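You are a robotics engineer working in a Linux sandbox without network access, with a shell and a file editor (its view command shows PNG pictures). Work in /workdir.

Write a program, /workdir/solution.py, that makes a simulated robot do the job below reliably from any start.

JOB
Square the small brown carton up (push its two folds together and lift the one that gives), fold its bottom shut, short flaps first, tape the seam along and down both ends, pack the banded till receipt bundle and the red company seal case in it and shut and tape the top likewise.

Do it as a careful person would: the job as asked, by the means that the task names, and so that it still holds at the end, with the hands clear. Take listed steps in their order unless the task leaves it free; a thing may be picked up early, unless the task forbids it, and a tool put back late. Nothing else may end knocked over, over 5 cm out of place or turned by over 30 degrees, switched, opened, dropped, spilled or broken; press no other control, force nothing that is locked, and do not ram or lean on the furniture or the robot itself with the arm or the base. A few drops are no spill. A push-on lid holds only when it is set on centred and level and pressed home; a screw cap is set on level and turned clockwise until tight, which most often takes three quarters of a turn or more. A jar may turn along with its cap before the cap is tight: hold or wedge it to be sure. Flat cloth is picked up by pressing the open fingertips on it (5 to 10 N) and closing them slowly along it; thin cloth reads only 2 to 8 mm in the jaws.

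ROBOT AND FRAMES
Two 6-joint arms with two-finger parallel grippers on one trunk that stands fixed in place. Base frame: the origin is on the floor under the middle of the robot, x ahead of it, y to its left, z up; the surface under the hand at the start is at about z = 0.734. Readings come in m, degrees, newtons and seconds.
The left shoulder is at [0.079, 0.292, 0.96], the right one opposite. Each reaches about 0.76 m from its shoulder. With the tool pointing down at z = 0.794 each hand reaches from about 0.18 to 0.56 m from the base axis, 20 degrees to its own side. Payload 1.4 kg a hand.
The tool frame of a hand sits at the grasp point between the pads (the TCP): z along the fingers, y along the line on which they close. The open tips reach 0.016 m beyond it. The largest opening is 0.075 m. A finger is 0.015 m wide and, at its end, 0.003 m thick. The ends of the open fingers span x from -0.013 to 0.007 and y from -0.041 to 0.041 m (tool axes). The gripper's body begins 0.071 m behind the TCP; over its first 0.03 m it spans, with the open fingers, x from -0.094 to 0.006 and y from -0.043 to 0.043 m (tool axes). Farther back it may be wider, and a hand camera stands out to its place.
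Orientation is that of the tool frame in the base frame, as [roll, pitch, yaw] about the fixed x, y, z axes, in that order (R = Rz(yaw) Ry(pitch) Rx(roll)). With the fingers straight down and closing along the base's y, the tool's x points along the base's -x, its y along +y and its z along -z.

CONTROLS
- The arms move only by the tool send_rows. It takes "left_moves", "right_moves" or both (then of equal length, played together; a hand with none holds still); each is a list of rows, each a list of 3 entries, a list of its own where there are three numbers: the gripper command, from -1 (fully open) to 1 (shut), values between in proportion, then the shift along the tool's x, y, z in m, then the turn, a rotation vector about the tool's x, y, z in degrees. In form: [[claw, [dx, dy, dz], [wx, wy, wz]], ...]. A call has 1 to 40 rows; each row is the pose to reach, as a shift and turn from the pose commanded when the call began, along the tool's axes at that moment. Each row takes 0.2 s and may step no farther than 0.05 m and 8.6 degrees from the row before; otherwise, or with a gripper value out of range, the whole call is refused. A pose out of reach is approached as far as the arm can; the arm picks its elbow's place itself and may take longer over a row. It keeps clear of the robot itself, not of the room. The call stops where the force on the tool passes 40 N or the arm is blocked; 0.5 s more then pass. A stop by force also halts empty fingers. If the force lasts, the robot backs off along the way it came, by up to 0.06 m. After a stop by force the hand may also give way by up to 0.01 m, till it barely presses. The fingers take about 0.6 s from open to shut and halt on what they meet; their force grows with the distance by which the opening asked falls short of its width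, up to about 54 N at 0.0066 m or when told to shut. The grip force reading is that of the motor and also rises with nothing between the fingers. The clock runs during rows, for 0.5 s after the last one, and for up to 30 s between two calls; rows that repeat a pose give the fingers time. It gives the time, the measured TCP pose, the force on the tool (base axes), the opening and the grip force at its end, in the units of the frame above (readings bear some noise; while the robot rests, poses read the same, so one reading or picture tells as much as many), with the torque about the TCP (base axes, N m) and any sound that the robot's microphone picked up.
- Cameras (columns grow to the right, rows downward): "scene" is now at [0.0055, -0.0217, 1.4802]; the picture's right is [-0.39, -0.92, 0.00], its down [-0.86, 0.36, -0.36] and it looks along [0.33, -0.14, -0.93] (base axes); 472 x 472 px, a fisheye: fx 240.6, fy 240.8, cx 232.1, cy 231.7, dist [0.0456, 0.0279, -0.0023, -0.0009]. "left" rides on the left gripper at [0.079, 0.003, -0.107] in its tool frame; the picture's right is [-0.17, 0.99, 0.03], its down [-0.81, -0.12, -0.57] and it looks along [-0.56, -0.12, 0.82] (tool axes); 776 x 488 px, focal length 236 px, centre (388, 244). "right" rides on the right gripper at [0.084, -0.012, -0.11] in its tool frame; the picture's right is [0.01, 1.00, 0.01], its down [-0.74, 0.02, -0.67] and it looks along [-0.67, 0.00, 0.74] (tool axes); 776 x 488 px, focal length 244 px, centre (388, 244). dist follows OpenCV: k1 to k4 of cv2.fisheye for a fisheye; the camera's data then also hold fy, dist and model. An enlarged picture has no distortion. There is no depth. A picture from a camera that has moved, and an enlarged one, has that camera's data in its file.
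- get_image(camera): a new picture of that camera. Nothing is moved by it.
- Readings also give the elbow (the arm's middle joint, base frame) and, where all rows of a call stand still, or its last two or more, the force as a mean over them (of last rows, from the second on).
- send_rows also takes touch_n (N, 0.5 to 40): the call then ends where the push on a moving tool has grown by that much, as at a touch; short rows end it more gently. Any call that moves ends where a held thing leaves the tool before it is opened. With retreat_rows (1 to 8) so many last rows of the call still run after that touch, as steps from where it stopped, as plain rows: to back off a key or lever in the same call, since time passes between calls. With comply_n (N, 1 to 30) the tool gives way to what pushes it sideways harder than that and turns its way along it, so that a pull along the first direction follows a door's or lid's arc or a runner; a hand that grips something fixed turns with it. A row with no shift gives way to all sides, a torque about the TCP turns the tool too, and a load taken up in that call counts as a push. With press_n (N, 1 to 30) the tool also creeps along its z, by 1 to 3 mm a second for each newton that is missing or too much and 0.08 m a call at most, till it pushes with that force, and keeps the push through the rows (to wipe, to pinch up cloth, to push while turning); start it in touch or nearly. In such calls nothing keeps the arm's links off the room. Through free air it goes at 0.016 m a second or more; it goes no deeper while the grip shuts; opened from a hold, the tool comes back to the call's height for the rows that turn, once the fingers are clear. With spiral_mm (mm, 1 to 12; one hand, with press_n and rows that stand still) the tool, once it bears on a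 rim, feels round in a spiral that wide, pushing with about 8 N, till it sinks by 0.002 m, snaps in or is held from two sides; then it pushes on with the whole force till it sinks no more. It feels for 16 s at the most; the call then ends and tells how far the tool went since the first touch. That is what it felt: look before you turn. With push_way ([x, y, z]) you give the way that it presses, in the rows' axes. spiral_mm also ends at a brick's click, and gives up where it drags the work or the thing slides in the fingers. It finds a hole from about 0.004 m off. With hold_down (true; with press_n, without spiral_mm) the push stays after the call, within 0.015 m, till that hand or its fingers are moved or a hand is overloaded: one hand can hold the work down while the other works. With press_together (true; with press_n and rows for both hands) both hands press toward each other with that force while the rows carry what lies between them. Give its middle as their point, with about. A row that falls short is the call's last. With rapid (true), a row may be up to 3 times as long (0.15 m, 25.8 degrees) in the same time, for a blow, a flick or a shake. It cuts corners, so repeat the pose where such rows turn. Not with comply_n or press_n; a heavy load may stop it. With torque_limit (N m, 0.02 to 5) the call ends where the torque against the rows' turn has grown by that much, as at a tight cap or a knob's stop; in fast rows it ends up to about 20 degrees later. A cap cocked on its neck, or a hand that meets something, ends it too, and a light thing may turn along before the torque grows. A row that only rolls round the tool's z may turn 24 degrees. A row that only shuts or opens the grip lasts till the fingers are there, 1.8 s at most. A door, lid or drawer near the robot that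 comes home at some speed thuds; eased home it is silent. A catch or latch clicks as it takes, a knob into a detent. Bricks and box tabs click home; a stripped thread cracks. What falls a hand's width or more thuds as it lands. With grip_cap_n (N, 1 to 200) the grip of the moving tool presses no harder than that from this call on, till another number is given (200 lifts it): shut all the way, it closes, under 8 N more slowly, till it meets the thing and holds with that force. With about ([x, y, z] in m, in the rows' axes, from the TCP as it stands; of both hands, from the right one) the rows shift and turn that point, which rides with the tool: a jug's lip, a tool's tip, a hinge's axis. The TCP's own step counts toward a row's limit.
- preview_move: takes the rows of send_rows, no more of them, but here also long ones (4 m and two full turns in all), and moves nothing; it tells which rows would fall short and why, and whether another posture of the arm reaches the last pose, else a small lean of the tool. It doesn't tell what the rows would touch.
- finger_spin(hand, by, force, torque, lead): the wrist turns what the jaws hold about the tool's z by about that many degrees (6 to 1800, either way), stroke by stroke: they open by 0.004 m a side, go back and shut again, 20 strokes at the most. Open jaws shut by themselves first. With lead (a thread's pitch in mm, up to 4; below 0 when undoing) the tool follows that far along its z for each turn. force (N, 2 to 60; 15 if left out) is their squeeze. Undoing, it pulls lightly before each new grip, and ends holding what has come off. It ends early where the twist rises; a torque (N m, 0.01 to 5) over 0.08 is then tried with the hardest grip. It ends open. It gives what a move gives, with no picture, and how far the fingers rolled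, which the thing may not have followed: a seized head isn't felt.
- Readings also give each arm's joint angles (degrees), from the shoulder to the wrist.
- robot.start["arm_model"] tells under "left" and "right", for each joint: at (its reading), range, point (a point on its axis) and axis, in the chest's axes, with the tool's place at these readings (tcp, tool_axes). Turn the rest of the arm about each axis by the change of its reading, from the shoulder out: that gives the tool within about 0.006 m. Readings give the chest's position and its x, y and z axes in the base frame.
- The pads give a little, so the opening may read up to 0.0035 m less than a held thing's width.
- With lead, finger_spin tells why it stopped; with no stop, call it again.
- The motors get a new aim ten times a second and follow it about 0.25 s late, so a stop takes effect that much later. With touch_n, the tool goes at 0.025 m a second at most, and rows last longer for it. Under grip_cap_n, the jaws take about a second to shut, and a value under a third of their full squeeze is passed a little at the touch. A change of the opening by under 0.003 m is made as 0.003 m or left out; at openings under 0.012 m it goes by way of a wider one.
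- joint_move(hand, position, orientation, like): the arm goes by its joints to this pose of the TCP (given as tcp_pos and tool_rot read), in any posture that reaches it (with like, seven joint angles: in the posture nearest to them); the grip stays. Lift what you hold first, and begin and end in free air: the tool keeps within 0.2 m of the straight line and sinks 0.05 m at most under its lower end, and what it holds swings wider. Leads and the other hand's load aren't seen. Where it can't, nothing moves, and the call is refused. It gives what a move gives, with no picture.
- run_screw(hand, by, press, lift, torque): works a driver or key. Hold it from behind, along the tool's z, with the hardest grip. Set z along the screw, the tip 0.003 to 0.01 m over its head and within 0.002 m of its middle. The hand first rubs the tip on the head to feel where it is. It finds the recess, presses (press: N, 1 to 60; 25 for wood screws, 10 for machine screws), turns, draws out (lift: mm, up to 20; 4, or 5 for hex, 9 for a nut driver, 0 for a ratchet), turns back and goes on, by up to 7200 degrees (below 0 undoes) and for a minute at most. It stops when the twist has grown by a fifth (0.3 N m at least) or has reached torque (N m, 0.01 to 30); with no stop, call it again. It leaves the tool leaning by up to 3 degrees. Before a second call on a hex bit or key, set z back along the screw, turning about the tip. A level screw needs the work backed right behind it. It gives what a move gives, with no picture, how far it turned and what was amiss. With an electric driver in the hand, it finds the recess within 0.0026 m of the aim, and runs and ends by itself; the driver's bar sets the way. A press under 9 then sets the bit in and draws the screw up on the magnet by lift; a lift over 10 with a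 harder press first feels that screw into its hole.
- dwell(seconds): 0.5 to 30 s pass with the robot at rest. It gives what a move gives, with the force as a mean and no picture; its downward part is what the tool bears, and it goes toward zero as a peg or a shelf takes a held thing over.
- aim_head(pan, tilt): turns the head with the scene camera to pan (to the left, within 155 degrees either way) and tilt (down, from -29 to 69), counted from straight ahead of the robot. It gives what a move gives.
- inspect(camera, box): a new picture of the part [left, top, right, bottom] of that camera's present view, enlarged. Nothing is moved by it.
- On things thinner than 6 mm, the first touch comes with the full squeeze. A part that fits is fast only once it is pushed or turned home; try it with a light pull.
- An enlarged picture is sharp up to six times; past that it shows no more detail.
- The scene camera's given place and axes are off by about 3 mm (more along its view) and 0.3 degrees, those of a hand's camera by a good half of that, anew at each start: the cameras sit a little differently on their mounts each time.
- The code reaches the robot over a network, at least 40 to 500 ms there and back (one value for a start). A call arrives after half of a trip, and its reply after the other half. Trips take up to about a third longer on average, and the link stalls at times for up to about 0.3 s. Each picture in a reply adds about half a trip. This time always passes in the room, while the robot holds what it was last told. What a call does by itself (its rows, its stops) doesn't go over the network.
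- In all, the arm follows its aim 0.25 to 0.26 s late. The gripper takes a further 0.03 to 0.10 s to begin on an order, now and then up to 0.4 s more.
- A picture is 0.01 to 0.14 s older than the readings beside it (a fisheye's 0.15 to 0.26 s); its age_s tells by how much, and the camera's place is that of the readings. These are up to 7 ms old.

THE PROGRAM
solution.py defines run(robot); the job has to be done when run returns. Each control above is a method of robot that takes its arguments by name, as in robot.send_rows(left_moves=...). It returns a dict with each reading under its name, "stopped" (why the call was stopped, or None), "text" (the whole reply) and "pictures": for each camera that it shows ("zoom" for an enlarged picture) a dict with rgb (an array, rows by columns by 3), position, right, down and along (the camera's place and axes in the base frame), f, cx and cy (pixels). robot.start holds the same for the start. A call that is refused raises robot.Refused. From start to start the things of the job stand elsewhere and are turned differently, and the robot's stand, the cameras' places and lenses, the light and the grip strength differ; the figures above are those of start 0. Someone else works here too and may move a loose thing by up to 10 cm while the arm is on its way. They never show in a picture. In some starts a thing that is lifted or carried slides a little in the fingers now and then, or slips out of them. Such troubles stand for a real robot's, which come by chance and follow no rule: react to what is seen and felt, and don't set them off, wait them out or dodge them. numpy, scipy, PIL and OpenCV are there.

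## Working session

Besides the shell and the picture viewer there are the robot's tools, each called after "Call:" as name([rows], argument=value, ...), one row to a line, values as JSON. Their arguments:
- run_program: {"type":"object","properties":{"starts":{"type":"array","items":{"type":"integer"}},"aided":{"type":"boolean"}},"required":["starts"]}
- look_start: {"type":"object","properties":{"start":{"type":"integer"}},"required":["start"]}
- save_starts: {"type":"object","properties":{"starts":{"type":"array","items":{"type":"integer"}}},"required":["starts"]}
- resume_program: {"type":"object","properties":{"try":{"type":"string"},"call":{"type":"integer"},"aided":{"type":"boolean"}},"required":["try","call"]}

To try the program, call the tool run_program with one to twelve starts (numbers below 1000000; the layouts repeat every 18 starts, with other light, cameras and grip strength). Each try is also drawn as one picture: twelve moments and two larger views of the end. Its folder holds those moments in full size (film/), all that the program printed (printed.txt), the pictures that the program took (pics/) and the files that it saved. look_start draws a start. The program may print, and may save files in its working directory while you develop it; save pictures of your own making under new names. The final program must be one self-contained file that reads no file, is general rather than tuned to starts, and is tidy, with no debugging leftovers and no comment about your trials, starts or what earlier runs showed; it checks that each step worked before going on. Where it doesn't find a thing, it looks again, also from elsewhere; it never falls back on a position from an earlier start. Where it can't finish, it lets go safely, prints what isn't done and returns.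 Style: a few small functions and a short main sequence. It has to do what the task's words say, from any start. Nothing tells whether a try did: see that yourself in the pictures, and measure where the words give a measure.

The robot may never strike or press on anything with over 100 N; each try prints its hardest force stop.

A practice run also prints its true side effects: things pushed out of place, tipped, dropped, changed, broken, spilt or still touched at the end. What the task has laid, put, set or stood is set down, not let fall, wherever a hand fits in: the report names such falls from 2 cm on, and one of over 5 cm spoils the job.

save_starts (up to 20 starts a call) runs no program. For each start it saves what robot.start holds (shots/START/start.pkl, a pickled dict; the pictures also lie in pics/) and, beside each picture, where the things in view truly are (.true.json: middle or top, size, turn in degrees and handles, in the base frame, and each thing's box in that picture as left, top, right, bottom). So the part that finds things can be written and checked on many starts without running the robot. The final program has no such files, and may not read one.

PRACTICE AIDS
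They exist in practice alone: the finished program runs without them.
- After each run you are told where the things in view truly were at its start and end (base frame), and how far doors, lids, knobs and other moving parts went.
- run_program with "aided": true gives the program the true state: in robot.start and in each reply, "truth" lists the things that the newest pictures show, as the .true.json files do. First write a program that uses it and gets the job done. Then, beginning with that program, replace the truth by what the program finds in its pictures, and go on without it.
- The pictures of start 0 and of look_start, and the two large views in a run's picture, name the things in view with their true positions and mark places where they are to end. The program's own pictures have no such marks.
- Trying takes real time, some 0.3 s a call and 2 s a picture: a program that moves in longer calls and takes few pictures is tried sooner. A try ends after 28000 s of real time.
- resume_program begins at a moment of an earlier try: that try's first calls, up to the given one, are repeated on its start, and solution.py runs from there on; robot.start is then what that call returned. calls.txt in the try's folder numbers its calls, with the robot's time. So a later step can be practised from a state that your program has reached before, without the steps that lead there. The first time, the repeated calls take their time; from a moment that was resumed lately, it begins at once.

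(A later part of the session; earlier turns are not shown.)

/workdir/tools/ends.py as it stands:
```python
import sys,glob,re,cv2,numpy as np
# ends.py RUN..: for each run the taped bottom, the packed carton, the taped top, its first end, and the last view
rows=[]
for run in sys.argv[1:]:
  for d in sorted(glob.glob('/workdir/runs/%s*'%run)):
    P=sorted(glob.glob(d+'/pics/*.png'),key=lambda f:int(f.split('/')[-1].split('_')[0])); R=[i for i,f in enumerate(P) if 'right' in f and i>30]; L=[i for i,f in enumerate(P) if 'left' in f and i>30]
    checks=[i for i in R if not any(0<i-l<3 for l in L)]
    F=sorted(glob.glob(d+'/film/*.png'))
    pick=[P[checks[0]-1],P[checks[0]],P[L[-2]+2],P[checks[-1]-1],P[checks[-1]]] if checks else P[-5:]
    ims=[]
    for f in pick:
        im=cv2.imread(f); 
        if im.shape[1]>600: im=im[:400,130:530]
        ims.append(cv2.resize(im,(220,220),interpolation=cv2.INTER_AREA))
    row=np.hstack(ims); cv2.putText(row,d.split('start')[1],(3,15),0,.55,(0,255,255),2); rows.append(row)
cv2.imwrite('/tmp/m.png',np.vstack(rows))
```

```bash
cd /workdir && sed -n 720,1170p solution.py
```

```text
    away, push = unit((start - BASE['right']) * [1, 1, 0]), 2.5 * unit(end - start) - 5 * Z
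    before, first, last, after = easiest('right', (hovering([hand(p, rot(Z, turn) @ away, pitch) for p in (start, end)], 0.08)
                                                   for turn in (0, -80, 80) for pitch in (0, 10, 20)))
    job.jaws['right'] = 0.01
    job.approach(carton, right=before)
    job.move(right=[first, loaded('right', first, -5 * Z), loaded('right', last, push), last, after], speed=0.07)


def at_fold(side, carton, pitch, skew=0, force=0, weight=0, out=0, up=0):
    """The fingertips against the fold on their own side. The left ones climb the wall, to keep the wrist above the goods."""
    G, wall = ground(carton), rot(Y, -skew) @ X
    diagonal, climb = X * LONG + wall * SHORT, wall * np.interp(skew, [48, 100], [0, 0.04])
    fold, push = X * (skew / 2400 - (LONG + SHORT) / 2), unit(diagonal) * force
    out += 0.006 * np.sin(np.radians(pitch))
    if side == 'left':
        T = hand(fold + climb + [-out - 0.002, 0, 0.003 + up], Y, pitch, -np.interp(skew, [48, 115], [35, 50]))
        push = push * X - Z * 0.4 * force
    else:
        T, push = hand(fold + diagonal + [out + 0.0035, 0, 0.005 + up], Y, pitch, 47), -push
    return loaded(side, G @ T, G[:3, :3] @ push - Z * weight)


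def square(job, carton):
    """Pushes the folds together and lifts the right one, past square, since the card springs back.
    The tips only meet the folds at their creases while they bear on the table."""
    def poses(side, pitch, stations):
        return [at_fold(side, carton, pitch, *station) for station in stations]

    def way(side, *stations):
        return poses(side, pitches[side], stations)

    def hands(*stations):
        return [way(side, *stations) for side in SIDES]

    first, last = (0, 0, 0, 0.012, 0.08), (55, 0, 0, 0.03, 0.06)
    pitches = {s: easiest_of(s, range(0, 31, 5), lambda p: poses(s, p, [first, (20, 16), [120], last])) for s in SIDES}
    job.jaws.update(left=0, right=0.005)
    job.approach(carton, *(way[0] for way in hands(first)))
    job.move(*hands((0, 0, 0, 0.012, 0.01)), speed=0.1)
    job.move(*hands((0, 0, 2, 0.012)), speed=0.04)
    job.move(way('left', (0, 7, 5, 0.01)), way('right', (0, 13, 4.5, -0.008)), speed=0.04)
    for force in range(13, 23, 2):
        job.move(way('left', (0, force - 5, 5, 0.01)), way('right', (20, force, 1, -0.008)), speed=0.025)
        job.require(span(job.where('right'), job.goal['right']) > 0.012, 'a fold has slipped off the fingertips')
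        if span(*map(job.where, SIDES)) < 0.356:
            break
    else:
        job.move(*hands((5, 6, 2), [0], (0, 0, 0, 0.015)), speed=0.04)
        raise Trouble('the carton does not give')
    job.move(*hands(*((a, np.interp(a, [36, 60], [force - 3, 6]), 1) for a in range(36, 121, 12))), speed=0.05)
    job.move(*hands((95, 2), [70], (55, 0, 0, 0.02), last), speed=0.07)


def on_flap(carton, flap, angle, pitch, along=0, reach=0.055):
    """A hand with the flap between its fingertips."""
    return hinge(carton, flap) @ pose(R=rot(X, INWARD[flap] * angle)) @ hand([along, 0, reach], X, pitch)


def stand_up(job, carton, place):
    """Takes the lying carton by its uppermost near flap, stands it up clear of the tray and slides it to its place."""
    def way(pitch):
        poses = [on_flap(between(carton, beside, t), BACK, 18 * t - 30, pitch, -0.02, 0.048) for t in np.linspace(0.1, 1, 7)]
        before, first = (pose(on_flap(carton, BACK, carton.back, pitch, -0.02, reach)[:3, 3],
                              on_flap(carton, BACK, slant, pitch)[:3, :3]) for reach, slant in ((0.068, -48), (0.048, -37)))
        return [above(before, 0.07), before, first, *(above(T, 0.01) for T in poses), poses[-1], shifted(poses[-1], Y * 0.025)]

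    beside = place._replace(y=place.y - 0.025)
    poses = easiest('left', map(way, PITCHES[1:]))
    job.jaws['left'] = WIDE
    job.approach(carton, left=poses[0])
    job.move(left=poses[1:3], speed=0.08)
    job.jaws['left'] = 0
    job.move(left=poses[3], speed=0.06)
    job.take(left=CARD)
    job.move(left=poses[4:], speed=0.08)
    job.grip(left=0.04)
    job.move(left=above(poses[-1], 0.08))


def true_up(job, carton, place):
    """Twists the standing carton by two flaps well past square, so that it comes back to square at its place."""
    def way(flap, along, pitch):
        return hovering([on_flap(state, flap, carton[6 + flap], pitch, along) for state in states], 0.07)

    twisted = place._replace(y=place.y - 0.075, yaw=place.yaw - 35, skew=142)
    states = [between(*ends, t) for ends in pairwise((carton, twisted, place, twisted, place)) for t in np.linspace(0, 1, 5)]
    left = easiest('left', (way(BACK, -0.04, pitch) for pitch in PITCHES))
    right = easiest('right', (way(RIGHT, 0, pitch) for pitch in PITCHES))
    job.jaws.update(left=0.05, right=0.05)
    job.approach(carton, left[0], right[0])
    job.move(left[1], right[1], speed=0.08)
    job.take(left=CARD, right=CARD)
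    job.move(left[2:-1], right[2:-1], speed=0.08, spin=20)
    job.grip(left=0.04, right=0.04)
    job.move(left[-1], right[-1])


def draw(job, carton, place, flap, angles):
    """Takes a flap, draws the carton by it to its place, and there leans the flap to these angles."""
    side, first, there = SIDES[flap % 2], carton[6 + flap], placed(carton, place)
    stations = [(carton, first, 0.125), (carton, first, 0.055), *((there, a, 0.055) for a in (first, *angles)),
                (there, angles[-1], 0.11), (there, angles[-1] / 2, 0.125)]
    way = easiest(side, ([on_flap(state, flap, angle, pitch, along, reach) for state, angle, reach in stations]
                         for along in ([0] if flap % 2 else [-0.02, -0.06]) for pitch in PITCHES))
    job.jaws[side] = 0.05 if first < 30 else 0.035
    job.approach(carton, **{side: way[0]})
    job.move(**{side: way[1]}, speed=0.08)
    job.take(**{side: CARD})
    job.move(**{side: way[2:-2]}, speed=0.08, spin=20)
    job.grip(**{side: 0.035})
    job.move(**{side: way[-2:]})


def against_flap(side, carton, flap, angle, force=0, up=0):
    """The shut fingertips on the outer face of a flap. Deep in the carton the hand has to be nearly upright."""
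    H, R = hinge(carton, flap), rot(X, INWARD[flap] * angle)
    inward, reach = -INWARD[flap] * R[:, 1], np.interp(angle, [50, 150], [0.06, 0.035])
    point = R[:, 2] * reach - inward * 0.003 + [-0.022, 0, up]
    lean = INWARD[flap] * np.interp(angle, [20, 90, 160], [-45, -25, -4])
    T, = easiest(side, ([H @ hand(point, X, pitch, lean)] for pitch in range(6, 7 if angle > 100 else 61, 4)))
    return loaded(side, T, H[:3, :3] @ inward * force)


def fold(job, carton, flaps, angle):
    """Pushes two facing flaps in at once, so that the two pushes cancel; a hand that lags behind is led farther."""
    def hands(*how):
        return [against_flap(side, carton, flap, *how) for side, flap in zip(SIDES, flaps)]

    job.jaws.update(left=0, right=0)
    job.approach(carton, *hands(-10, 0, 0.07))
    job.move(*zip(hands(-10), hands(15)), speed=0.1)
    lead = np.zeros((2, 6))
    for step, force in zip([*np.linspace(30, angle, 9), angle, angle], (3, 3.5, 4, 4.5, 5, 5, 5.5, 6, 7.5, 7.5, 7.5)):
        job.move(*map(bent, SIDES, hands(step, force), lead), speed=0.05)
        lead = np.clip(lead + [0.8 * lag for lag in map(job.lag, SIDES, hands(step))], -6, 6)
    left, right = (tips(job.where(side)) - tips(T) for side, T in zip(SIDES, hands(angle)))
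    job.move(*zip(*map(hands, np.linspace(angle, 30, 6)), hands(10, 0, 0.07)), speed=0.1)
    job.require(max(abs(left[2]), abs(right[2]), np.linalg.norm(left - right) / 2) < 0.008, 'the flaps have not gone all the way')


def at_end(side, carton, across, lean, pitch, force=0, out=0, up=0):
    """An open hand with the pad of its lower finger on the carton's end, near the top."""
    M, sign = middle(carton), -1 if side == 'left' else 1
    R, pad = rot(Z, carton.yaw) @ rot(X, pitch) @ hand(0, Y, 0, sign * lean)[:3, :3], np.array([0, -sign * WIDE / 2, TIP])
    T = pose(at(M, [sign * (0.107 + out), across, 0.033]) + Z * up - R @ pad, R)
    return loaded(side, T, (0.12 * Z - sign * M[:3, 0]) * force, pad)


def carry(job, carton, place, tip):
    """Takes the shut carton between two pads to its place. Held off its middle, it tips away from the robot."""
    def poses(side, tilt, stations):
        return [at_end(side, between(carton, there, min(1, 1.3 * t))._replace(tip=-tip * t), -0.055 * tip / 90, *tilt, *how)
                for t, *how in stations]

    def hands(*stations):
        return [poses(side, tilts[side], stations) for side in SIDES]

    first, last, there = (0, 0, 0.02, 0.05), (1, 0, 0.03, 0.05), placed(carton, place)
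    tilts = {s: easiest_of(s, product((33, 26, 20), PITCHES), lambda t: poses(s, t, [first, [0.6], [1], last])) for s in SIDES}
    job.jaws.update(left=WIDE, right=WIDE)
    job.approach(carton, *(way[0] for way in hands(first)))
    job.move(*hands((0, 0, 0.02), [0], (0, 4)), speed=0.05)
    job.move(*hands(*((t, 4, 0, 0.012 * (t < 0.8)) for t in np.linspace(0, 1, 10))), speed=0.05)
    job.move(*hands([1], (1, 0, 0.025), last), speed=0.07)


# ---------------------------------------------------------------- moves with the gun and the goods

HANDLE, GUN_WEIGHT, GUN_MIDDLE = 0.022, 5, np.array([0.02, 0, 0.025])
BRACKET, GRIP_DEPTH = np.array([0.07, 0, -0.118]), 0.016
WORK_GRIP = pose([-0.05, -0.018, 0.028], axes(rot(Y, -25) @ -Z, X))
CARRY_GRIP = WORK_GRIP @ pose(R=rot(Z, 180))


def with_gun(job, G, grip, push=(0, 0, 0)):
    """The pose to ask for, so that the gun hangs at G and its roller pushes with that force."""
    T = loaded('right', G @ grip, Z * job.gun_weight, at(inv(grip), GUN_MIDDLE))
    return loaded('right', T, push, at(inv(grip), ROLLER))


def lift_gun(job, gun, grip):
    """Picks the gun up and weighs it."""
    job.jaws['right'] = 0.06
    job.approach(gun, right=above(ground(gun) @ grip, 0.08))
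    job.move(right=ground(gun) @ grip, speed=0.08)
    job.take(right=HANDLE)
    if grip is WORK_GRIP:
        job.learn_grip()
    job.move(right=with_gun(job, ground(gun), grip), speed=0.06)
    for G in (above(ground(gun), height) for height in (0.03, 0.045)):
        job.move(right=with_gun(job, G, grip), speed=0.06)
        job.weigh_gun(G @ grip, at(inv(grip), GUN_MIDDLE))


def set_gun(job, gun, grip):
    job.check_hold(right=HANDLE)
    job.swing(right=with_gun(job, above(ground(gun), 0.04), grip))
    job.move(right=[with_gun(job, ground(gun), grip), ground(gun) @ grip], speed=0.05)
    job.grip(right=0.06)
    job.move(right=above(ground(gun) @ grip, 0.08))


def on_seam(job, carton, along, up, slope, across=-0.001, push=(0, 0, 0)):
    """The gun with its roller in the plane of the seam, its handle rising by the slope."""
    M = middle(carton)
    G = M @ pose([along, across, TOP + up], axes(-Y, rot(Y, slope) @ X)) @ pose(-ROLLER)
    return with_gun(job, G, job.gun_grip, M[:3, :3] @ push)


def tape(job, carton, offset=0):
    """Rolls tape up one end, along the seam and down the other end, and cuts it; the left hand holds the flaps down."""
    def roll(*stations, push=(0, 0, 0), speed=0.03):
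        job.move(right=[on_seam(job, track, *station, push=push) for station in stations], speed=speed)

    track = placed(carton, (*at(ground(carton), Y * offset), carton.yaw))
    beside = middle(carton) @ hand([-0.072, 0.058, TOP], rot(Z, -50) @ X, 60)
    ready = on_seam(job, carton, 0.15, 0.03, 75)
    aside = bent('right', ready, [-30, 0, 0, 0, 0, 0])
    job.swing(right=aside)
    try:
        hold_shut(job, carton)
        job.swing(right=ready)
        job.look_at_gun()
        roll((0.145, -0.058, 92), (0.119, -0.058, 92), speed=0.06)
        roll((0.119, -0.058, 92), (0.119, -0.016, 92), push=-4.5 * X)
        roll((0.122, -0.01, 92), (0.122, 0.016, 92), (0.105, 0.016, 90, 0.003), speed=0.06)
        roll((0.105, 0.01, 90, 0.003), (0.06, 0.01, 88, 0.004), push=-5 * Z)
        job.move(left=above(job.where('left'), 0.02))
        job.jaws['left'] = 0.012
        job.move(left=[above(beside, 0.03), beside, loaded('left', beside, -16 * Z)], speed=0.06)
        roll((0, 0.01, 72, 0.006), (-0.1, 0.01, 42, 0.009), push=-5 * Z)
        roll((-0.105, 0.016, 38), (-0.135, 0.014, 30), (-0.135, -0.013, 30), (-0.119, -0.013, 32), speed=0.06)
        roll((-0.119, -0.013, 32), push=4 * X)
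        roll((-0.137, -0.013, 32), (-0.137, -0.028, 32), (-0.119, -0.028, 32), speed=0.06)
        roll((-0.119, -0.028, 32), (-0.119, -0.046, 35), (-0.119, -0.061, 41), push=4 * X)
        roll((-0.119, -0.058, 60), push=3 * X)
        roll((-0.135, -0.05, 60), speed=0.1)
    finally:
        roller = at(job.where('right') @ inv(job.gun_grip), ROLLER)
        with suppress(Trouble):
            job.move(right=above(job.goal['right'], middle(carton)[2, 3] + TOP + 0.045 - roller[2]), speed=0.1)
        job.move(right=ready, speed=0.1)
        job.move(left=[job.where('left'), backed(job.where('left'), 0.02), bent('left', beside, [0, -10, 0, 0, 0, 0])], speed=0.08)
        job.swing(right=aside)


def on_item(item, pitch, lean=0):
    """A hand over a thing and on it, near one of its ends, so that the two fit into the carton together."""
    depth = GRIP_DEPTH + item.width / 4 * np.tan(np.radians(abs(lean)))
    T = ground(item) @ hand([-0.028, 0, item.height - depth], X, pitch, lean)
    return backed(T, 0.08), T


def grip_on(item):
    """The thing, one way round or the other, and the least pitch and lean at which the hand reaches it."""
    tilts = sorted(product(range(-10, 51, 10), range(-24, 25, 8)), key=lambda t: t[0] + 2 * abs(t[1]))
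    grips = ((item._replace(yaw=item.yaw + turn), *tilt) for tilt in tilts for turn in (0, 180))
    return easiest_of('left', grips, lambda grip: on_item(*grip))


def pick_up(job, item):
    item, *tilt = grip_on(item)
    job.jaws['left'] = min(WIDE, item.width + 0.03)
    job.approach(item, left=on_item(item, *tilt)[0])
    hover, pick = on_item(placed(item, job.seen_from('left', item)), *tilt)
    job.move(left=[hover, pick], speed=0.06)
    job.take(left=item.width)
    return hover, pick


def bring_near(job, item, place):
    over, down = on_item(placed(item, place), grip_on(item)[1])
    job.move(left=[pick_up(job, item)[0], over], speed=0.1)
    job.check_hold(left=item.width)
    job.move(left=down, speed=0.06)
    job.grip(left=WIDE)
    job.move(left=over)


def pack(job, item, carton, floor):
    """Sets a thing into the carton, across its middle, with the hand's camera above the flaps."""
    def inside(lean, up):
        edge = pose([-item.width / 2, up / 20, floor + up], rot(Y, -lean))
        T = edge @ hand([item.width / 2, -0.031, item.height - GRIP_DEPTH], Y, -10)
        return [ground(carton) @ above(T, max(0, 0.183 - at(T, BRACKET)[2]))]

    def aloft(T, slack):
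        T = pose(T[:3, 3], bent('left', T, [0, 0, 0, -slack, 0, 0])[:3, :3])
        return [above(T, carton.z + 0.225 - at(T @ inv(pick), shape(item)[0])[:, 2].min())]

    hover, pick = pick_up(job, item)
    mouth, place = (easiest('left', (inside(lean, up) for lean in range(0, 41, 2)))[0] for up in (0.13, 0))
    *way, over = (easiest('left', (aloft(T, slack) for slack in range(0, 31, 5)))[0] for T in arc('left', hover, mouth))
    job.move(left=[hover, *way], speed=0.12)
    try:
        job.approach(carton, left=over)
    except Trouble:
        job.check_hold(left=item.width)
        job.move(left=[*way[::-1], hover, pick], speed=0.08)
        raise
    job.check_hold(left=item.width)
    job.move(left=[bent('left', T, job.lag('left', over)) for T in (mouth, place)], speed=0.06)
    job.grip(left=min(WIDE, job.opening('left') + 0.022))
    job.move(left=[mouth, over], speed=0.1)


def centre(job, carton):
    """Shuts the jaws once on the upper of the goods, in the middle of the carton."""
    over, down = (ground(carton) @ hand([0, -0.031, height], Y, pitch) for height, pitch in ((0.21, 8), (0.064, -10)))
    job.jaws['right'] = WIDE
    job.approach(carton, right=over)
    job.move(right=bent('right', down, job.lag('right', over)), speed=0.07)
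    job.grip(right=0)
    job.grip(right=WIDE)
    job.move(right=over, speed=0.1)


def hold_shut(job, carton):
    """Presses both long flaps down, with one finger of the left hand on each."""
    def across(state, pitch):
        return middle(state) @ hand([-0.06, 0, TOP], X, pitch)

    pitch = easiest_of('left', PITCHES[1:], lambda p: hovering([across(carton, p)], 0.09))
    job.jaws['left'] = WIDE
    job.approach(carton, left=above(across(carton, pitch), 0.09) @ pose(Y * 0.02))
    job.move(left=above(across(carton, pitch), 0.075), speed=0.04)
    down = across(job.seen_from('left', carton), pitch)
    job.move(left=[above(down, 0.065), down, loaded('left', down, -16 * Z)], speed=0.05)
    held = placed(carton, job.seen_from('scene', carton))
    job.require(is_at(held, carton, 0.012, 6) and abs(job.where('left') - down)[2, 3] < 0.018, 'the flaps are not both down')


# ---------------------------------------------------------------- places

def patch(start, end, half_width):
    return np.array(list(product(np.linspace(start, end, 11), np.linspace(-half_width, half_width, 7), [0])))


FLAT_ROOM, LYING_ROOM = patch(-0.18, 0.18, 0.125), patch(-0.21, 0.3, 0.125)
STANDING_ROOM, GUN_ROOM, ITEM_ROOM = patch(-0.107, 0.107, 0.077), patch(-0.15, 0.15, 0.06), patch(-0.07, 0.07, 0.045)


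class Rehearsal:
    """Stands in for the robot and notes how near their limits the moves would take the arms."""

    gun_weight, gun_grip = GUN_WEIGHT, WORK_GRIP

    def __init__(self, floor):
        self.floor, self.ease, self.jaws, self.goal = floor, np.inf, {}, {}

    def allow(self, leeway):
        self.ease = min(self.ease, leeway)
        if self.ease <= self.floor:
            raise Trouble('there is a better place')

    def move(self, left=None, right=None, **pace):
        for side, way in zip(SIDES, (left, right)):
            for T in np.reshape([] if way is None else way, (-1, 4, 4)):
                self.allow(margin(side, T))
                self.goal[side] = T

    def approach(self, thing, left=None, right=None):
        self.move(left, right)

    def where(self, side):
        return self.goal[side]

    def lag(self, side, T):
        return np.zeros(6)

    def opening(self, side):
        return 0

    def seen_from(self, side, thing):
        return thing

    swing = move

    def __getattr__(self, name):
        return lambda *args, **kwargs: None


def distances(mask):
    """For each cell, how deep it lies in the mask; below 0 outside."""
    inner, outer = (cv2.distanceTransform(np.uint8(m), cv2.DIST_L2, 5) for m in (mask, ~mask))
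    return (inner - outer) * CELL


def room_of(thing, room):
    return silhouette(GRID.shape, [cells(at(ground(thing), room))]) > 0


def best_place(wish, turns, room, top, taken, moves):
    """A place near the wish with room around it and the moves within reach."""
    clear, inside, best = distances(~taken), distances(top > 0), (-30, wish)
    steps = np.arange(-0.24, 0.25, 0.01)
    for cost, dx, dy, turn in sorted((np.linalg.norm(np.multiply(d, [25, 25, 0.1])), *d) for d in product(steps, steps, turns)):
        place = wish._replace(x=wish.x + dx, y=wish.y + dy, yaw=wish.yaw + turn)
        whole, core = cells(at(ground(place), [[room], [room * 0.45]]))
        space = min(400 * sample(clear, whole).min(), 300 * sample(inside, core).min(), 6)
        with suppress(Trouble):
            rehearsal = Rehearsal(best[0] + cost + 0.5)
            rehearsal.allow(space)
            moves(rehearsal, place)
            best = rehearsal.ease - cost, place
    return best[1]


def past_shoulder(carton):
    """How far the seam points past the left shoulder. The gun's handle needs that room beside the left arm."""
    return at(inv(ground(carton)), BASE['left'])[1]


def work_standing(job, place):
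    job.allow(150 * (past_shoulder(place) - 0.035))
    for carton in (place._replace(under=90), place):
        tape(job, carton)
        fold(job, carton, (LEFT, RIGHT), 165)
        fold(job, carton, (BACK, FRONT), 90)
        for flap in range(4):
            draw(job, carton, place, flap, CREASING)
    pack(job, Bundle(0.4, 0.2, place.z), place._replace(under=90), 0.01)
    centre(job, place)
    true_up(job, place._replace(skew=60), place)


def work_lying(job, place, standing):
    stand_up(job, place._replace(skew=60), standing)
    square(job, place)
    carry(job, standing, place, 90)


def work_gun(job, place):
    for grip in (WORK_GRIP, CARRY_GRIP):
        lift_gun(job, place, grip)


def plan(picture, carton, gun):
    """Where the carton is to stand and to lie, and where the gun is to wait."""
    top, bare = table_top(picture, carton.z)
    by_gun = grown(silhouette(top.shape, shadows(picture, gun)) | room_of(gun, GUN_ROOM), 15)
    taken = opened(top > (bare | by_gun | grown(silhouette(top.shape, shadows(picture, carton)), 3)), 7)
    standing = best_place(Carton(0.43, -0.14, carton.z, -45, 0, 90), range(-8, 3, 2), STANDING_ROOM, top,
                          taken | room_of(gun, GUN_ROOM), work_standing)
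    lying = best_place(Carton(*standing[:3], -100), range(-30, 31, 10), LYING_ROOM, top, taken,
                       lambda job, place: work_lying(job, place, standing))
    taken |= room_of(carton, FLAT_ROOM) | room_of(lying, LYING_ROOM) | room_of(standing, FLAT_ROOM)
    return standing, lying, best_place(Gun(0.42, -0.56, gun.z, 40), range(-30, 31, 10), GUN_ROOM, top, taken, work_gun)


def nearer_place(picture, carton, item):
```

```bash
cd /workdir && sed -n 1170,1470p solution.py
```

```text
def nearer_place(picture, carton, item):
    """A bare spot where a thing can be set down as it is held, and taken anew with an upright hand."""
    (top, bare), pitch = table_top(picture, carton.z), grip_on(item)[1]
    return best_place(placed(item, (0.38, 0.25, carton.z, 0)), range(-60, 61, 30), ITEM_ROOM, top,
                      opened(top > bare, 7) | room_of(carton, FLAT_ROOM),
                      lambda job, place: job.move(left=[on_item(place, pitch), on_item(place, 0)]))


# ---------------------------------------------------------------- the job

class Job(Rig):
    """The arms, the cameras and what is known of the things."""

    def __init__(self, robot):
        super().__init__(robot)
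        self.eye, self.gun_weight = Eye(self), GUN_WEIGHT
        self.gun_grip = self.first_seen_grip = WORK_GRIP
        self.carton = self.standing = self.lying = self.gun = self.gun_home = self.gun_stand = None

    def approach(self, thing, left=None, right=None):
        """Goes near a thing and makes sure that it is still there; where the arms hide it, they make way once."""
        back = dict(self.goal)
        self.swing(left, right)
        if not self.eye.still_there(thing):
            self.swing(**back)
            if not self.eye.still_there(thing):
                raise Trouble(f'the {name_of(thing)} has been moved')
            self.swing(left, right)

    def attempt(self, moves, *args):
        """Makes the moves and clears the view. Tells whether they went through."""
        try:
            moves(self, *args)
            self.park()
            return True
        except Trouble as trouble:
            print(f'{moves.__name__}: {trouble}')
            self.let_go()
            return False

    def let_go(self):
        self.grip(**{s: min(WIDE, self.opening(s) + 0.012) for s in SIDES})
        for side in SIDES:
            self.restart(side)
            with suppress(Trouble):
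                self.move(**{side: easiest(side, [[backed(self.where(side), d)] for d in (0.1, 0.05, 0)])})
                self.swing(**{side: bent(side, self.goal[side], [0, -15, 0, 0, 0, 0])})
        self.park()

    def weigh_gun(self, aim, point):
        """Corrects the gun's weight by how far its middle, a point of the tool, hangs below its aim."""
        give = levers('right', joints('right', aim)[0], point)[:, 2] ** 2 @ (1 / STIFFNESS)
        self.gun_weight = np.clip(self.gun_weight + (at(aim, point) - at(self.where('right'), point))[2] / give, 2, 9)

    def learn_grip(self):
        self.gun_grip, self.first_seen_grip = WORK_GRIP, self.eye.seen_grip(WORK_GRIP)

    def look_at_gun(self):
        """Allows for how far the gun has sagged or slid in the fingers since they took it."""
        self.gun_grip = WORK_GRIP @ inv(self.first_seen_grip) @ self.eye.seen_grip(self.first_seen_grip)

    def seen_from(self, camera, thing):
        _, share, seen = fit(self.eye.picture(camera) if camera in SIDES else self.eye.zoom(thing), thing)
        return seen if share > 0.4 else thing

    def see_carton(self, *guesses):
        self.carton = self.eye.find([self.carton, *guesses], range(-45, 46, 5))
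        return self.carton

    def see_gun(self, *guesses):
        self.gun = self.eye.find([self.gun, *guesses], range(-180, 180, 6))
        return self.gun

    def see_item(self, item):
        return self.eye.find([search(self.eye.picture(), type(item)(*item[:3]), range(0, 180, 8), 0.15)], range(0, 180, 8))


def tries(count):
    yield from range(count)
    raise Trouble(f'{count} tries have failed')


def calibrate(job):
    """Finds the flat carton and sets the arms and cameras right by pictures of it."""
    job.park()
    for _ in tries(3):
        guess = search(job.eye.picture(), Carton(0.4, -0.1, TABLE, -90), range(-85, 90, 5), 1)
        carton = job.eye.find([guess], range(-45, 46, 5))
        pictures = [job.eye.zoom(carton)]
        for side in SIDES:
            pictures += job.eye.look_round(side, carton, 8)
        if job.eye.still_there(carton):
            job.carton, share = job.eye.calibrate(pictures, carton)
            if share > 0.4:
                return


def choose_places(job):
    overview = job.eye.picture()
    job.gun = search(overview, Gun(0.45, -0.55, job.carton.z, 0), range(-180, 180, 6), 0.3)
    job.gun_home = job.see_gun()
    job.standing, job.lying, job.gun_stand = plan(overview, job.see_carton(), job.gun)


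def carry_gun(job, place):
    lift_gun(job, job.gun, CARRY_GRIP)
    set_gun(job, place, CARRY_GRIP)


def put_gun(job, place):
    for _ in tries(5):
        if is_at(job.see_gun(place), place, 0.025, 8):
            return
        job.attempt(carry_gun, place)


def get_ready(job):
    calibrate(job)
    choose_places(job)
    put_gun(job, job.gun_stand)


def square_up(job):
    for _ in tries(9):
        carton = job.see_carton(job.lying, job.carton._replace(skew=60))
        if carton.skew > 40:
            return
        if is_at(carton, job.lying, 0.02, 8):
            job.attempt(square, carton)
        else:
            job.attempt(slide, carton, job.lying)


def stand(job):
    for _ in tries(4):
        place = placed(job.carton, job.standing, tip=0, back=-12)
        if job.see_carton(place).tip == 0:
            return
        job.attempt(stand_up, job.carton, place)


def make_true(job):
    for _ in tries(4):
        if abs(job.see_carton(placed(job.carton, job.standing, skew=90)).skew - 90) < 4:
            return
        job.attempt(true_up, job.carton, job.standing)


def with_flaps(carton, flaps, angle):
    return carton._replace(**{carton._fields[6 + flap]: angle for flap in flaps})


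def in_place(job):
    """The standing carton, put back first if it has strayed from its place."""
    for _ in range(3):
        carton = job.see_carton()
        if is_at(carton, job.standing, 0.022, 9) and past_shoulder(carton) > 0.012:
            return carton
        if carton.back < 65:
            job.attempt(draw, carton, job.standing, BACK, [carton.back])
        else:
            job.attempt(carry, carton, job.standing, 0)
    return job.see_carton()


def crease(job, flaps):
    """Breaks the creases of those flaps that still stand upright. Tells whether that has worked."""
    for flap in flaps:
        if job.carton[6 + flap] < 13:
            if job.attempt(draw, job.carton, job.standing, flap, CREASING):
                job.carton = with_flaps(job.carton, [flap], CREASING[-1])
            if job.see_carton()[6 + flap] < 13:
                return False
    return True


def fold_pair(job, flaps, push_to, rest):
    """Pushes two facing flaps in. Tells whether that has worked."""
    done = crease(job, flaps) and job.attempt(fold, in_place(job), flaps, push_to)
    job.carton = with_flaps(job.carton, flaps if done else [], rest)
    job.see_carton()
    return done


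def fold_shut(job):
    """The short flaps are pushed well past level, or they would spring back and bar the long ones."""
    for _ in tries(6):
        if fold_pair(job, (LEFT, RIGHT), 165, 90) and fold_pair(job, (BACK, FRONT), 90, 46):
            return


def use_gun(job, carton, offset):
    lift_gun(job, job.gun, WORK_GRIP)
    try:
        tape(job, carton, offset)
    finally:
        set_gun(job, job.gun_stand, WORK_GRIP)


def is_taped(job, carton):
    """Whether the seam and both ends are yellower all along the tape's way than beside it."""
    def covered(picture, points):
        seen = placed(carton, fit(picture, carton)[2])
        lanes = at(middle(seen), np.add(points, np.multiply.outer([[0], [-0.045], [0.045]], Y)))
        yellow = sample(np.add(*tints(picture)[:2]), project(picture, lanes))
        return (yellow[0] - yellow[1:].max(0) > 0.1).all()

    end = np.array([[0.107, 0, TOP - down] for down in (0.019, 0.036, 0.054)])
    if not covered(job.eye.zoom(carton), [*end * [-1, 1, 1], *np.linspace([-0.095, 0, TOP], [0.095, 0, TOP], 20)]):
        return False
    job.jaws['right'] = WIDE
    job.swing(right=middle(carton) @ hand([0.18, -0.07, 0.09], unit(Y - X), 20, -15))
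    picture = job.eye.picture('right')
    job.park()
    return covered(picture, end)


def tape_seam(job):
    """Where a pass leaves gaps, the next one runs a little to one side."""
    for count in tries(6):
        put_gun(job, job.gun_stand)
        job.attempt(use_gun, in_place(job), (0, 0.008, -0.008)[count % 3])
        if is_taped(job, job.see_carton(with_flaps(job.carton, range(4), 90))):
            return


def turn_over(job):
    lying = job.lying._replace(skew=90, under=90)
    for _ in tries(4):
        if job.see_carton(lying).tip:
            return
        job.attempt(carry, job.carton, lying, 90)


def is_packed(job, item):
    """Whether the thing shows through the carton's mouth."""
    picture = job.eye.zoom(job.see_carton())
    rim = at(middle(job.carton), list(product((-0.09, 0.09), (-0.06, 0.06), [HINGES[FRONT] + FLAP])))
    mouth, whole = (covered_by(picture, pieces) for pieces in ([rim], shape(placed(item, job.carton))))
    share = ((colour_of(item)(picture) - brown(picture))[mouth] > 0.6).sum() / whole.sum()
    return share > 0.1


def pack_item(job, item, floor):
    """A thing that only a slanting hand reaches would hang askew in the carton, so it is brought nearer first."""
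    for count in tries(6):
        item = job.see_item(item)
        if grip_on(item)[1] > 10 * count:
            place = nearer_place(job.eye.picture(), job.carton, item)
            item = place if job.attempt(bring_near, item, place) else item
        else:
            job.attempt(pack, item, in_place(job), floor)
            if is_packed(job, item):
                return item


def pack_goods(job):
    tray, floor = search(job.eye.picture(), Tray(0.5, 0.2, job.carton.z), range(0, 180, 8), 0.25), 2 * CARD
    red = tints(job.eye.zoom(tray))[0]
    job.eye.red = np.median(red[red > 0.35])
    for kind in (Bundle, Case):
        floor += pack_item(job, kind(tray.x, tray.y, tray.z + 0.004), floor).height


def centre_goods(job):
    """Creasing the short flaps shakes the goods, and off the middle they would bar one of them."""
    for _ in tries(5):
        if crease(job, (LEFT, RIGHT)) and job.attempt(centre, in_place(job)):
            return


def return_gun(job):
    put_gun(job, job.gun_home)


STEPS = {'find the things': [get_ready],
         'square the carton up': [square_up, stand, make_true],
         'fold the bottom shut': [fold_shut],
         'tape the bottom': [tape_seam],
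         'pack the goods': [turn_over, stand, pack_goods],
         'fold the top shut': [centre_goods, fold_shut],
         'tape the top': [tape_seam],
         'put the tape gun back': [return_gun]}


def run(robot):
    job, to_do = Job(robot), list(STEPS)
    try:
        while to_do:
            for step in STEPS[to_do[0]]:
                step(job)
            to_do.pop(0)
    except Exception as trouble:
        with suppress(Exception):
            job.let_go()
            if job.gun_home:
                return_gun(job)
                to_do.pop()
        print(f'Given up: {trouble}. Not done: {", ".join(to_do)}.')
```

```bash
cd /workdir && sed -i 's/not any(0<i-l<3 for l in L)/not any(abs(i-l)<3 for l in L)/' tools/ends.py && grep -n -E "note\(|open\(|pickle|truth|_print" solution.py; md5sum solution.py
```

```text
c8ebee7750041f58179665e0c073cacd  solution.py
```

Call:
run_program(starts=[200,201,202,203,204,205])

```text
start 200: the program ran to its end; ended at 1375 s after 518 calls; force stops 0; side effects: none; picture: runs/104_start200/film.png
truly, at the start (base frame, m): small brown carton middle [0.314, -0.157, 0.734], turned -108.0 degrees; banded till receipt bundle middle [0.46, 0.186, 0.756], turned -115.0 degrees; small brown carton inside top [0.271, -0.144, 0.81], turned -108.0 degrees; red company seal case middle [0.357, 0.219, 0.75], turned 125.0 degrees; small brown carton left wall middle [0.323, -0.129, 0.74], turned to 2.0 degrees (shut 90.0, open 0.0); small brown carton left bottom flap middle [0.242, -0.103, 0.74], turned to 0.0 degrees (shut 90.0, open 0.0); small brown carton front bottom flap middle [0.229, -0.131, 0.734], turned to 0.0 degrees (shut 90.0, open 0.0); small brown carton left top flap middle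 [0.404, -0.154, 0.74], turned to 0.0 degrees (shut 90.0, open 0.0); small brown carton front top flap middle [0.399, -0.184, 0.734], turned to 0.0 degrees (shut 90.0, open 0.0); small brown carton back wall middle [0.269, -0.3, 0.743], turned to 178.0 degrees (shut 90.0, open 0.0); small brown carton back bottom flap middle [0.184, -0.274, 0.743], turned to 0.0 degrees (shut 90.0, open 0.0); small brown carton back top flap middle [0.353, -0.327, 0.743], turned to 0.0 degrees (shut 90.0, open 0.0); outgoing goods tray middle [0.411, 0.165, 0.738], turned 88.0 degrees; carton leaflet middle [0.661, -0.278, 0.865], turned -82.0 degrees
truly, at the end (base frame, m): small brown carton middle [0.48, -0.091, 0.784], turned -46.0 degrees; red tape gun middle [0.331, -0.608, 0.761], turned 12.0 degrees
truly, parts that move: small brown carton left wall turns from 90 (shut) to 0 (open) degrees: 2 at the start, 2 to 128.8 on the way, 87.5 at the end; small brown carton left bottom flap turns from 90 (shut) to 0 (open) degrees: 0 at the start, 0 to 163.4 on the way, 90.6 at the end; small brown carton front bottom flap turns from 90 (shut) to 0 (open) degrees: 0 at the start, -6.9 to 90.4 on the way, 90.1 at the end; small brown carton left top flap turns from 90 (shut) to 0 (open) degrees: 0 at the start, -1.4 to 164.5 on the way, 97.2 at the end; small brown carton front top flap turns from 90 (shut) to 0 (open) degrees: 0 at the start, -13.7 to 90.5 on the way, 90.5 at the end; small brown carton back wall turns from 90 (shut) to 0 (open) degrees: 178 at the start, 51.2 to 178 on the way, 92.5 at the end; small brown carton back bottom flap turns from 90 (shut) to 0 (open) degrees: 0 at the start, -14.2 to 90.6 on the way, 90.1 at the end; small brown carton back top flap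 turns from 90 (shut) to 0 (open) degrees: 0 at the start, -0.4 to 90.5 on the way, 90.4 at the end

start 201: the program ran to its end; ended at 1241 s after 520 calls; force stops 1, the hardest at 40 N; side effects: banded till receipt bundle was let fall 2 cm into its place; picture: runs/104_start201/film.png
truly, at the start (base frame, m): small brown carton middle [0.455, -0.064, 0.724], turned -75.0 degrees; banded till receipt bundle middle [0.528, 0.183, 0.747], turned 130.0 degrees; small brown carton inside top [0.412, -0.076, 0.801], turned -75.0 degrees; red company seal case middle [0.618, 0.201, 0.74], turned -54.0 degrees; small brown carton front bottom flap middle [0.37, -0.088, 0.724], turned to 0.0 degrees (shut 90.0, open 0.0); small brown carton left bottom flap middle [0.366, -0.058, 0.731], turned to 0.0 degrees (shut 90.0, open 0.0); small brown carton back bottom flap middle [0.409, -0.232, 0.733], turned to 0.0 degrees (shut 90.0, open 0.0); small brown carton left wall middle [0.448, -0.035, 0.731], turned to 2.0 degrees (shut 90.0, open 0.0); small brown carton back wall middle [0.495, -0.209, 0.733], turned to 178.0 degrees (shut 90.0, open 0.0); small brown carton left top flap middle [0.53, -0.013, 0.731], turned to 0.0 degrees (shut 90.0, open 0.0); small brown carton front top flap middle [0.541, -0.041, 0.724], turned to 0.0 degrees (shut 90.0, open 0.0); small brown carton back top flap middle [0.58, -0.186, 0.733], turned to 0.0 degrees (shut 90.0, open 0.0); outgoing goods tray middle [0.541, 0.24, 0.728], turned -66.0 degrees
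truly, at the end (base frame, m): small brown carton middle [0.502, -0.098, 0.775], turned -48.0 degrees; red company seal case middle [0.447, -0.152, 0.781], turned 41.0 degrees
truly, parts that move: small brown carton front bottom flap turns from 90 (shut) to 0 (open) degrees: 0 at the start, -5.7 to 90.4 on the way, 90 at the end; small brown carton left bottom flap turns from 90 (shut) to 0 (open) degrees: 0 at the start, 0 to 163.6 on the way, 90.7 at the end; small brown carton back bottom flap turns from 90 (shut) to 0 (open) degrees: 0 at the start, -13.3 to 90.4 on the way, 90.1 at the end; small brown carton left wall turns from 90 (shut) to 0 (open) degrees: 2 at the start, 2 to 135 on the way, 87.4 at the end; small brown carton back wall turns from 90 (shut) to 0 (open) degrees: 178 at the start, 45 to 178 on the way, 92.6 at the end; small brown carton left top flap turns from 90 (shut) to 0 (open) degrees: 0 at the start, -1.4 to 163.6 on the way, 95.3 at the end; small brown carton front top flap turns from 90 (shut) to 0 (open) degrees: 0 at the start, -13.8 to 90.4 on the way, 90.4 at the end; small brown carton back top flap turns from 90 (shut) to 0 (open) degrees: 0 at the start, -1.6 to 90.4 on the way, 90.3 at the end
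square: stopped in row 6 (right hand): the force on the tool passed its limit at 40 N (the readings are from after the stop); the commanded pose is now the measured one

start 202: the program ran to its end; ended at 373 s after 160 calls; force stops 0; side effects: none; picture: runs/104_start202/film.png
truly, at the start (base frame, m): banded till receipt bundle middle [0.345, 0.079, 0.764], turned 97.0 degrees; small brown carton inside top [0.329, -0.182, 0.818], turned -82.0 degrees; red company seal case middle [0.454, 0.082, 0.757], turned -131.0 degrees; small brown carton front bottom flap middle [0.285, -0.188, 0.742], turned to 0.0 degrees (shut 90.0, open 0.0); small brown carton left bottom flap middle [0.285, -0.157, 0.748], turned to 0.0 degrees (shut 90.0, open 0.0); small brown carton back bottom flap middle [0.306, -0.336, 0.751], turned to 0.0 degrees (shut 90.0, open 0.0); small brown carton left wall middle [0.369, -0.146, 0.748], turned to 2.0 degrees (shut 90.0, open 0.0); small brown carton back wall middle [0.394, -0.324, 0.751], turned to 178.0 degrees (shut 90.0, open 0.0); small brown carton front top flap middle [0.461, -0.163, 0.742], turned to 0.0 degrees (shut 90.0, open 0.0); small brown carton left top flap middle [0.453, -0.134, 0.748], turned to 0.0 degrees (shut 90.0, open 0.0); small brown carton back top flap middle [0.482, -0.311, 0.751], turned to 0.0 degrees (shut 90.0, open 0.0); outgoing goods tray middle [0.393, 0.135, 0.746], turned -87.0 degrees; carton leaflet middle [0.715, -0.232, 0.873], turned -86.0 degrees; red tape gun middle [0.458, -0.557, 0.769], turned -27.0 degrees
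truly, at the end (base frame, m): small brown carton middle [0.376, -0.174, 0.742], turned -83.0 degrees; banded till receipt bundle middle [0.345, 0.079, 0.764], turned 97.0 degrees; small brown carton inside top [0.331, -0.18, 0.818], turned -83.0 degrees; red company seal case middle [0.454, 0.082, 0.757], turned -131.0 degrees; small brown carton back bottom flap middle [0.306, -0.334, 0.751], turned to 0.0 degrees (shut 90.0, open 0.0); small brown carton back wall middle [0.394, -0.323, 0.751], turned to 178.0 degrees (shut 90.0, open 0.0); red tape gun middle [0.455, -0.554, 0.769], turned -28.0 degrees
truly, parts that move: small brown carton front bottom flap turns from 90 (shut) to 0 (open) degrees: 0 at the start, 0 to 0 on the way, 0 at the end; small brown carton left bottom flap turns from 90 (shut) to 0 (open) degrees: 0 at the start, 0 to 0 on the way, 0 at the end; small brown carton back bottom flap turns from 90 (shut) to 0 (open) degrees: 0 at the start, 0 to 0 on the way, 0 at the end; small brown carton left wall turns from 90 (shut) to 0 (open) degrees: 2 at the start, 2 to 2 on the way, 2 at the end; small brown carton back wall turns from 90 (shut) to 0 (open) degrees: 178 at the start, 178 to 178 on the way, 178 at the end; small brown carton front top flap turns from 90 (shut) to 0 (open) degrees: 0 at the start, 0 to 0 on the way, 0 at the end; small brown carton left top flap turns from 90 (shut) to 0 (open) degrees: 0 at the start, 0 to 0 on the way, 0 at the end; small brown carton back top flap turns from 90 (shut) to 0 (open) degrees: 0 at the start, 0 to 0 on the way, 0 at the end
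Given up: 9 tries have failed. Not done: square the carton up, fold the bottom shut, tape the bottom, pack the goods, fold the top shut, tape the top.

start 203: the program ran to its end; ended at 1180 s after 520 calls; force stops 0; side effects: none; picture: runs/104_start203/film.png
truly, at the start (base frame, m): small brown carton middle [0.416, -0.154, 0.737], turned -97.0 degrees; banded till receipt bundle middle [0.422, 0.169, 0.761], turned -172.0 degrees; small brown carton inside top [0.372, -0.148, 0.814], turned -97.0 degrees; red company seal case middle [0.522, 0.22, 0.755], turned -51.0 degrees; small brown carton left bottom flap middle [0.336, -0.114, 0.743], turned to 0.0 degrees (shut 90.0, open 0.0); small brown carton front bottom flap middle [0.328, -0.143, 0.737], turned to 0.0 degrees (shut 90.0, open 0.0); small brown carton left wall middle [0.42, -0.124, 0.743], turned to 2.0 degrees (shut 90.0, open 0.0); small brown carton back bottom flap middle [0.311, -0.292, 0.746], turned to 0.0 degrees (shut 90.0, open 0.0); small brown carton back wall middle [0.399, -0.302, 0.746], turned to 178.0 degrees (shut 90.0, open 0.0); small brown carton left top flap middle [0.504, -0.133, 0.743], turned to 0.0 degrees (shut 90.0, open 0.0); small brown carton front top flap middle [0.505, -0.164, 0.737], turned to 0.0 degrees (shut 90.0, open 0.0); small brown carton back top flap middle [0.487, -0.313, 0.746], turned to 0.0 degrees (shut 90.0, open 0.0); outgoing goods tray middle [0.442, 0.223, 0.742], turned -46.0 degrees
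truly, at the end (base frame, m): small brown carton middle [0.479, -0.084, 0.788], turned -45.0 degrees
truly, parts that move: small brown carton left bottom flap turns from 90 (shut) to 0 (open) degrees: 0 at the start, 0 to 163.1 on the way, 89.8 at the end; small brown carton front bottom flap turns from 90 (shut) to 0 (open) degrees: 0 at the start, -3.1 to 90.4 on the way, 90 at the end; small brown carton left wall turns from 90 (shut) to 0 (open) degrees: 2 at the start, 2 to 129.5 on the way, 87.4 at the end; small brown carton back bottom flap turns from 90 (shut) to 0 (open) degrees: 0 at the start, -15.1 to 90.4 on the way, 90 at the end; small brown carton back wall turns from 90 (shut) to 0 (open) degrees: 178 at the start, 50.5 to 178 on the way, 92.6 at the end; small brown carton left top flap turns from 90 (shut) to 0 (open) degrees: 0 at the start, -1.3 to 163 on the way, 93.9 at the end; small brown carton front top flap turns from 90 (shut) to 0 (open) degrees: 0 at the start, -14 to 90.4 on the way, 90.4 at the end; small brown carton back top flap turns from 90 (shut) to 0 (open) degrees: 0 at the start, -1.6 to 90.1 on the way, 90 at the end
pack: the left hand does not hold what it should

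start 204: the program ran to its end; ended at 1170 s after 461 calls; force stops 0; side effects: banded till receipt bundle was let fall 2 cm into its place; picture: runs/104_start204/film.png
truly, at the start (base frame, m): small brown carton middle [0.521, -0.214, 0.738], turned -116.0 degrees; banded till receipt bundle middle [0.489, 0.04, 0.76], turned 49.0 degrees; small brown carton inside top [0.48, -0.195, 0.815], turned -116.0 degrees; red company seal case middle [0.599, 0.024, 0.754], turned -120.0 degrees; small brown carton back bottom flap middle [0.376, -0.311, 0.747], turned to 0.0 degrees (shut 90.0, open 0.0); small brown carton right bottom flap middle [0.366, -0.34, 0.741], turned to -0.0 degrees (shut 90.0, open 0.0); small brown carton back wall middle [0.456, -0.349, 0.747], turned to 178.0 degrees (shut 90.0, open 0.0); small brown carton front bottom flap middle [0.441, -0.176, 0.738], turned to 0.0 degrees (shut 90.0, open 0.0); small brown carton left bottom flap middle [0.457, -0.15, 0.744], turned to 0.0 degrees (shut 90.0, open 0.0); small brown carton back top flap middle [0.536, -0.388, 0.747], turned to 0.0 degrees (shut 90.0, open 0.0); small brown carton left wall middle [0.534, -0.187, 0.744], turned to 2.0 degrees (shut 90.0, open 0.0); small brown carton front top flap middle [0.601, -0.253, 0.738], turned to 0.0 degrees (shut 90.0, open 0.0); small brown carton left top flap middle [0.61, -0.224, 0.744], turned to 0.0 degrees (shut 90.0, open 0.0); red tape gun middle [0.524, -0.588, 0.765], turned 19.0 degrees
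truly, at the end (base frame, m): small brown carton middle [0.481, -0.121, 0.789], turned -48.0 degrees; red company seal case middle [0.425, -0.178, 0.794], turned 43.0 degrees; small brown carton back wall middle [0.372, -0.23, 0.789], turned to 92.6 degrees (shut 90.0, open 0.0)
truly, parts that move: small brown carton back bottom flap turns from 90 (shut) to 0 (open) degrees: 0 at the start, -14.1 to 90.5 on the way, 90.1 at the end; small brown carton right bottom flap turns from 90 (shut) to 0 (open) degrees: -0 at the start, -0 to 164.1 on the way, 91.3 at the end; small brown carton back wall turns from 90 (shut) to 0 (open) degrees: 178 at the start, 50.8 to 178 on the way, 92.6 at the end; small brown carton front bottom flap turns from 90 (shut) to 0 (open) degrees: 0 at the start, -7.4 to 90.4 on the way, 90.1 at the end; small brown carton left bottom flap turns from 90 (shut) to 0 (open) degrees: 0 at the start, 0 to 162.1 on the way, 90.5 at the end; small brown carton back top flap turns from 90 (shut) to 0 (open) degrees: 0 at the start, -0.9 to 90.4 on the way, 90.3 at the end; small brown carton left wall turns from 90 (shut) to 0 (open) degrees: 2 at the start, 2 to 129.2 on the way, 87.4 at the end; small brown carton front top flap turns from 90 (shut) to 0 (open) degrees: 0 at the start, -15.4 to 90.5 on the way, 90.4 at the end

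start 205: the program ran to its end; ended at 1175 s after 476 calls; force stops 0; side effects: none; picture: runs/104_start205/film.png
truly, at the start (base frame, m): small brown carton middle [0.475, -0.127, 0.725], turned -95.0 degrees; banded till receipt bundle middle [0.497, 0.194, 0.749], turned 0.0 degrees; small brown carton inside top [0.431, -0.123, 0.802], turned -95.0 degrees; red company seal case middle [0.465, 0.065, 0.741], turned 178.0 degrees; small brown carton back bottom flap middle [0.374, -0.269, 0.734], turned to 0.0 degrees (shut 90.0, open 0.0); small brown carton front bottom flap middle [0.386, -0.119, 0.725], turned to 0.0 degrees (shut 90.0, open 0.0); small brown carton left bottom flap middle [0.393, -0.09, 0.732], turned to 0.0 degrees (shut 90.0, open 0.0); small brown carton back wall middle [0.462, -0.276, 0.734], turned to 178.0 degrees (shut 90.0, open 0.0); small brown carton left wall middle [0.478, -0.097, 0.732], turned to 2.0 degrees (shut 90.0, open 0.0); small brown carton back top flap middle [0.551, -0.284, 0.734], turned to 0.0 degrees (shut 90.0, open 0.0); small brown carton front top flap middle [0.564, -0.134, 0.725], turned to 0.0 degrees (shut 90.0, open 0.0); small brown carton left top flap middle [0.562, -0.104, 0.732], turned to 0.0 degrees (shut 90.0, open 0.0); outgoing goods tray middle [0.517, 0.128, 0.729], turned 170.0 degrees; carton leaflet middle [0.767, -0.259, 0.856], turned -95.0 degrees
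truly, at the end (base frame, m): small brown carton middle [0.491, -0.085, 0.776], turned -44.0 degrees; red company seal case middle [0.436, -0.145, 0.786], turned -133.0 degrees; red tape gun middle [0.443, -0.581, 0.752], turned -34.0 degrees
truly, parts that move: small brown carton back bottom flap turns from 90 (shut) to 0 (open) degrees: 0 at the start, -13.4 to 90.4 on the way, 90 at the end; small brown carton front bottom flap turns from 90 (shut) to 0 (open) degrees: 0 at the start, -5.7 to 90.3 on the way, 90 at the end; small brown carton left bottom flap turns from 90 (shut) to 0 (open) degrees: 0 at the start, 0 to 140.3 on the way, 89.7 at the end; small brown carton back wall turns from 90 (shut) to 0 (open) degrees: 178 at the start, 45 to 178 on the way, 92.3 at the end; small brown carton left wall turns from 90 (shut) to 0 (open) degrees: 2 at the start, 2 to 135 on the way, 87.7 at the end; small brown carton back top flap turns from 90 (shut) to 0 (open) degrees: 0 at the start, -1.4 to 90.4 on the way, 90.3 at the end; small brown carton front top flap turns from 90 (shut) to 0 (open) degrees: 0 at the start, -14.2 to 90.5 on the way, 90.5 at the end; small brown carton left top flap turns from 90 (shut) to 0 (open) degrees: 0 at the start, -1.4 to 163.1 on the way, 95.9 at the end
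```

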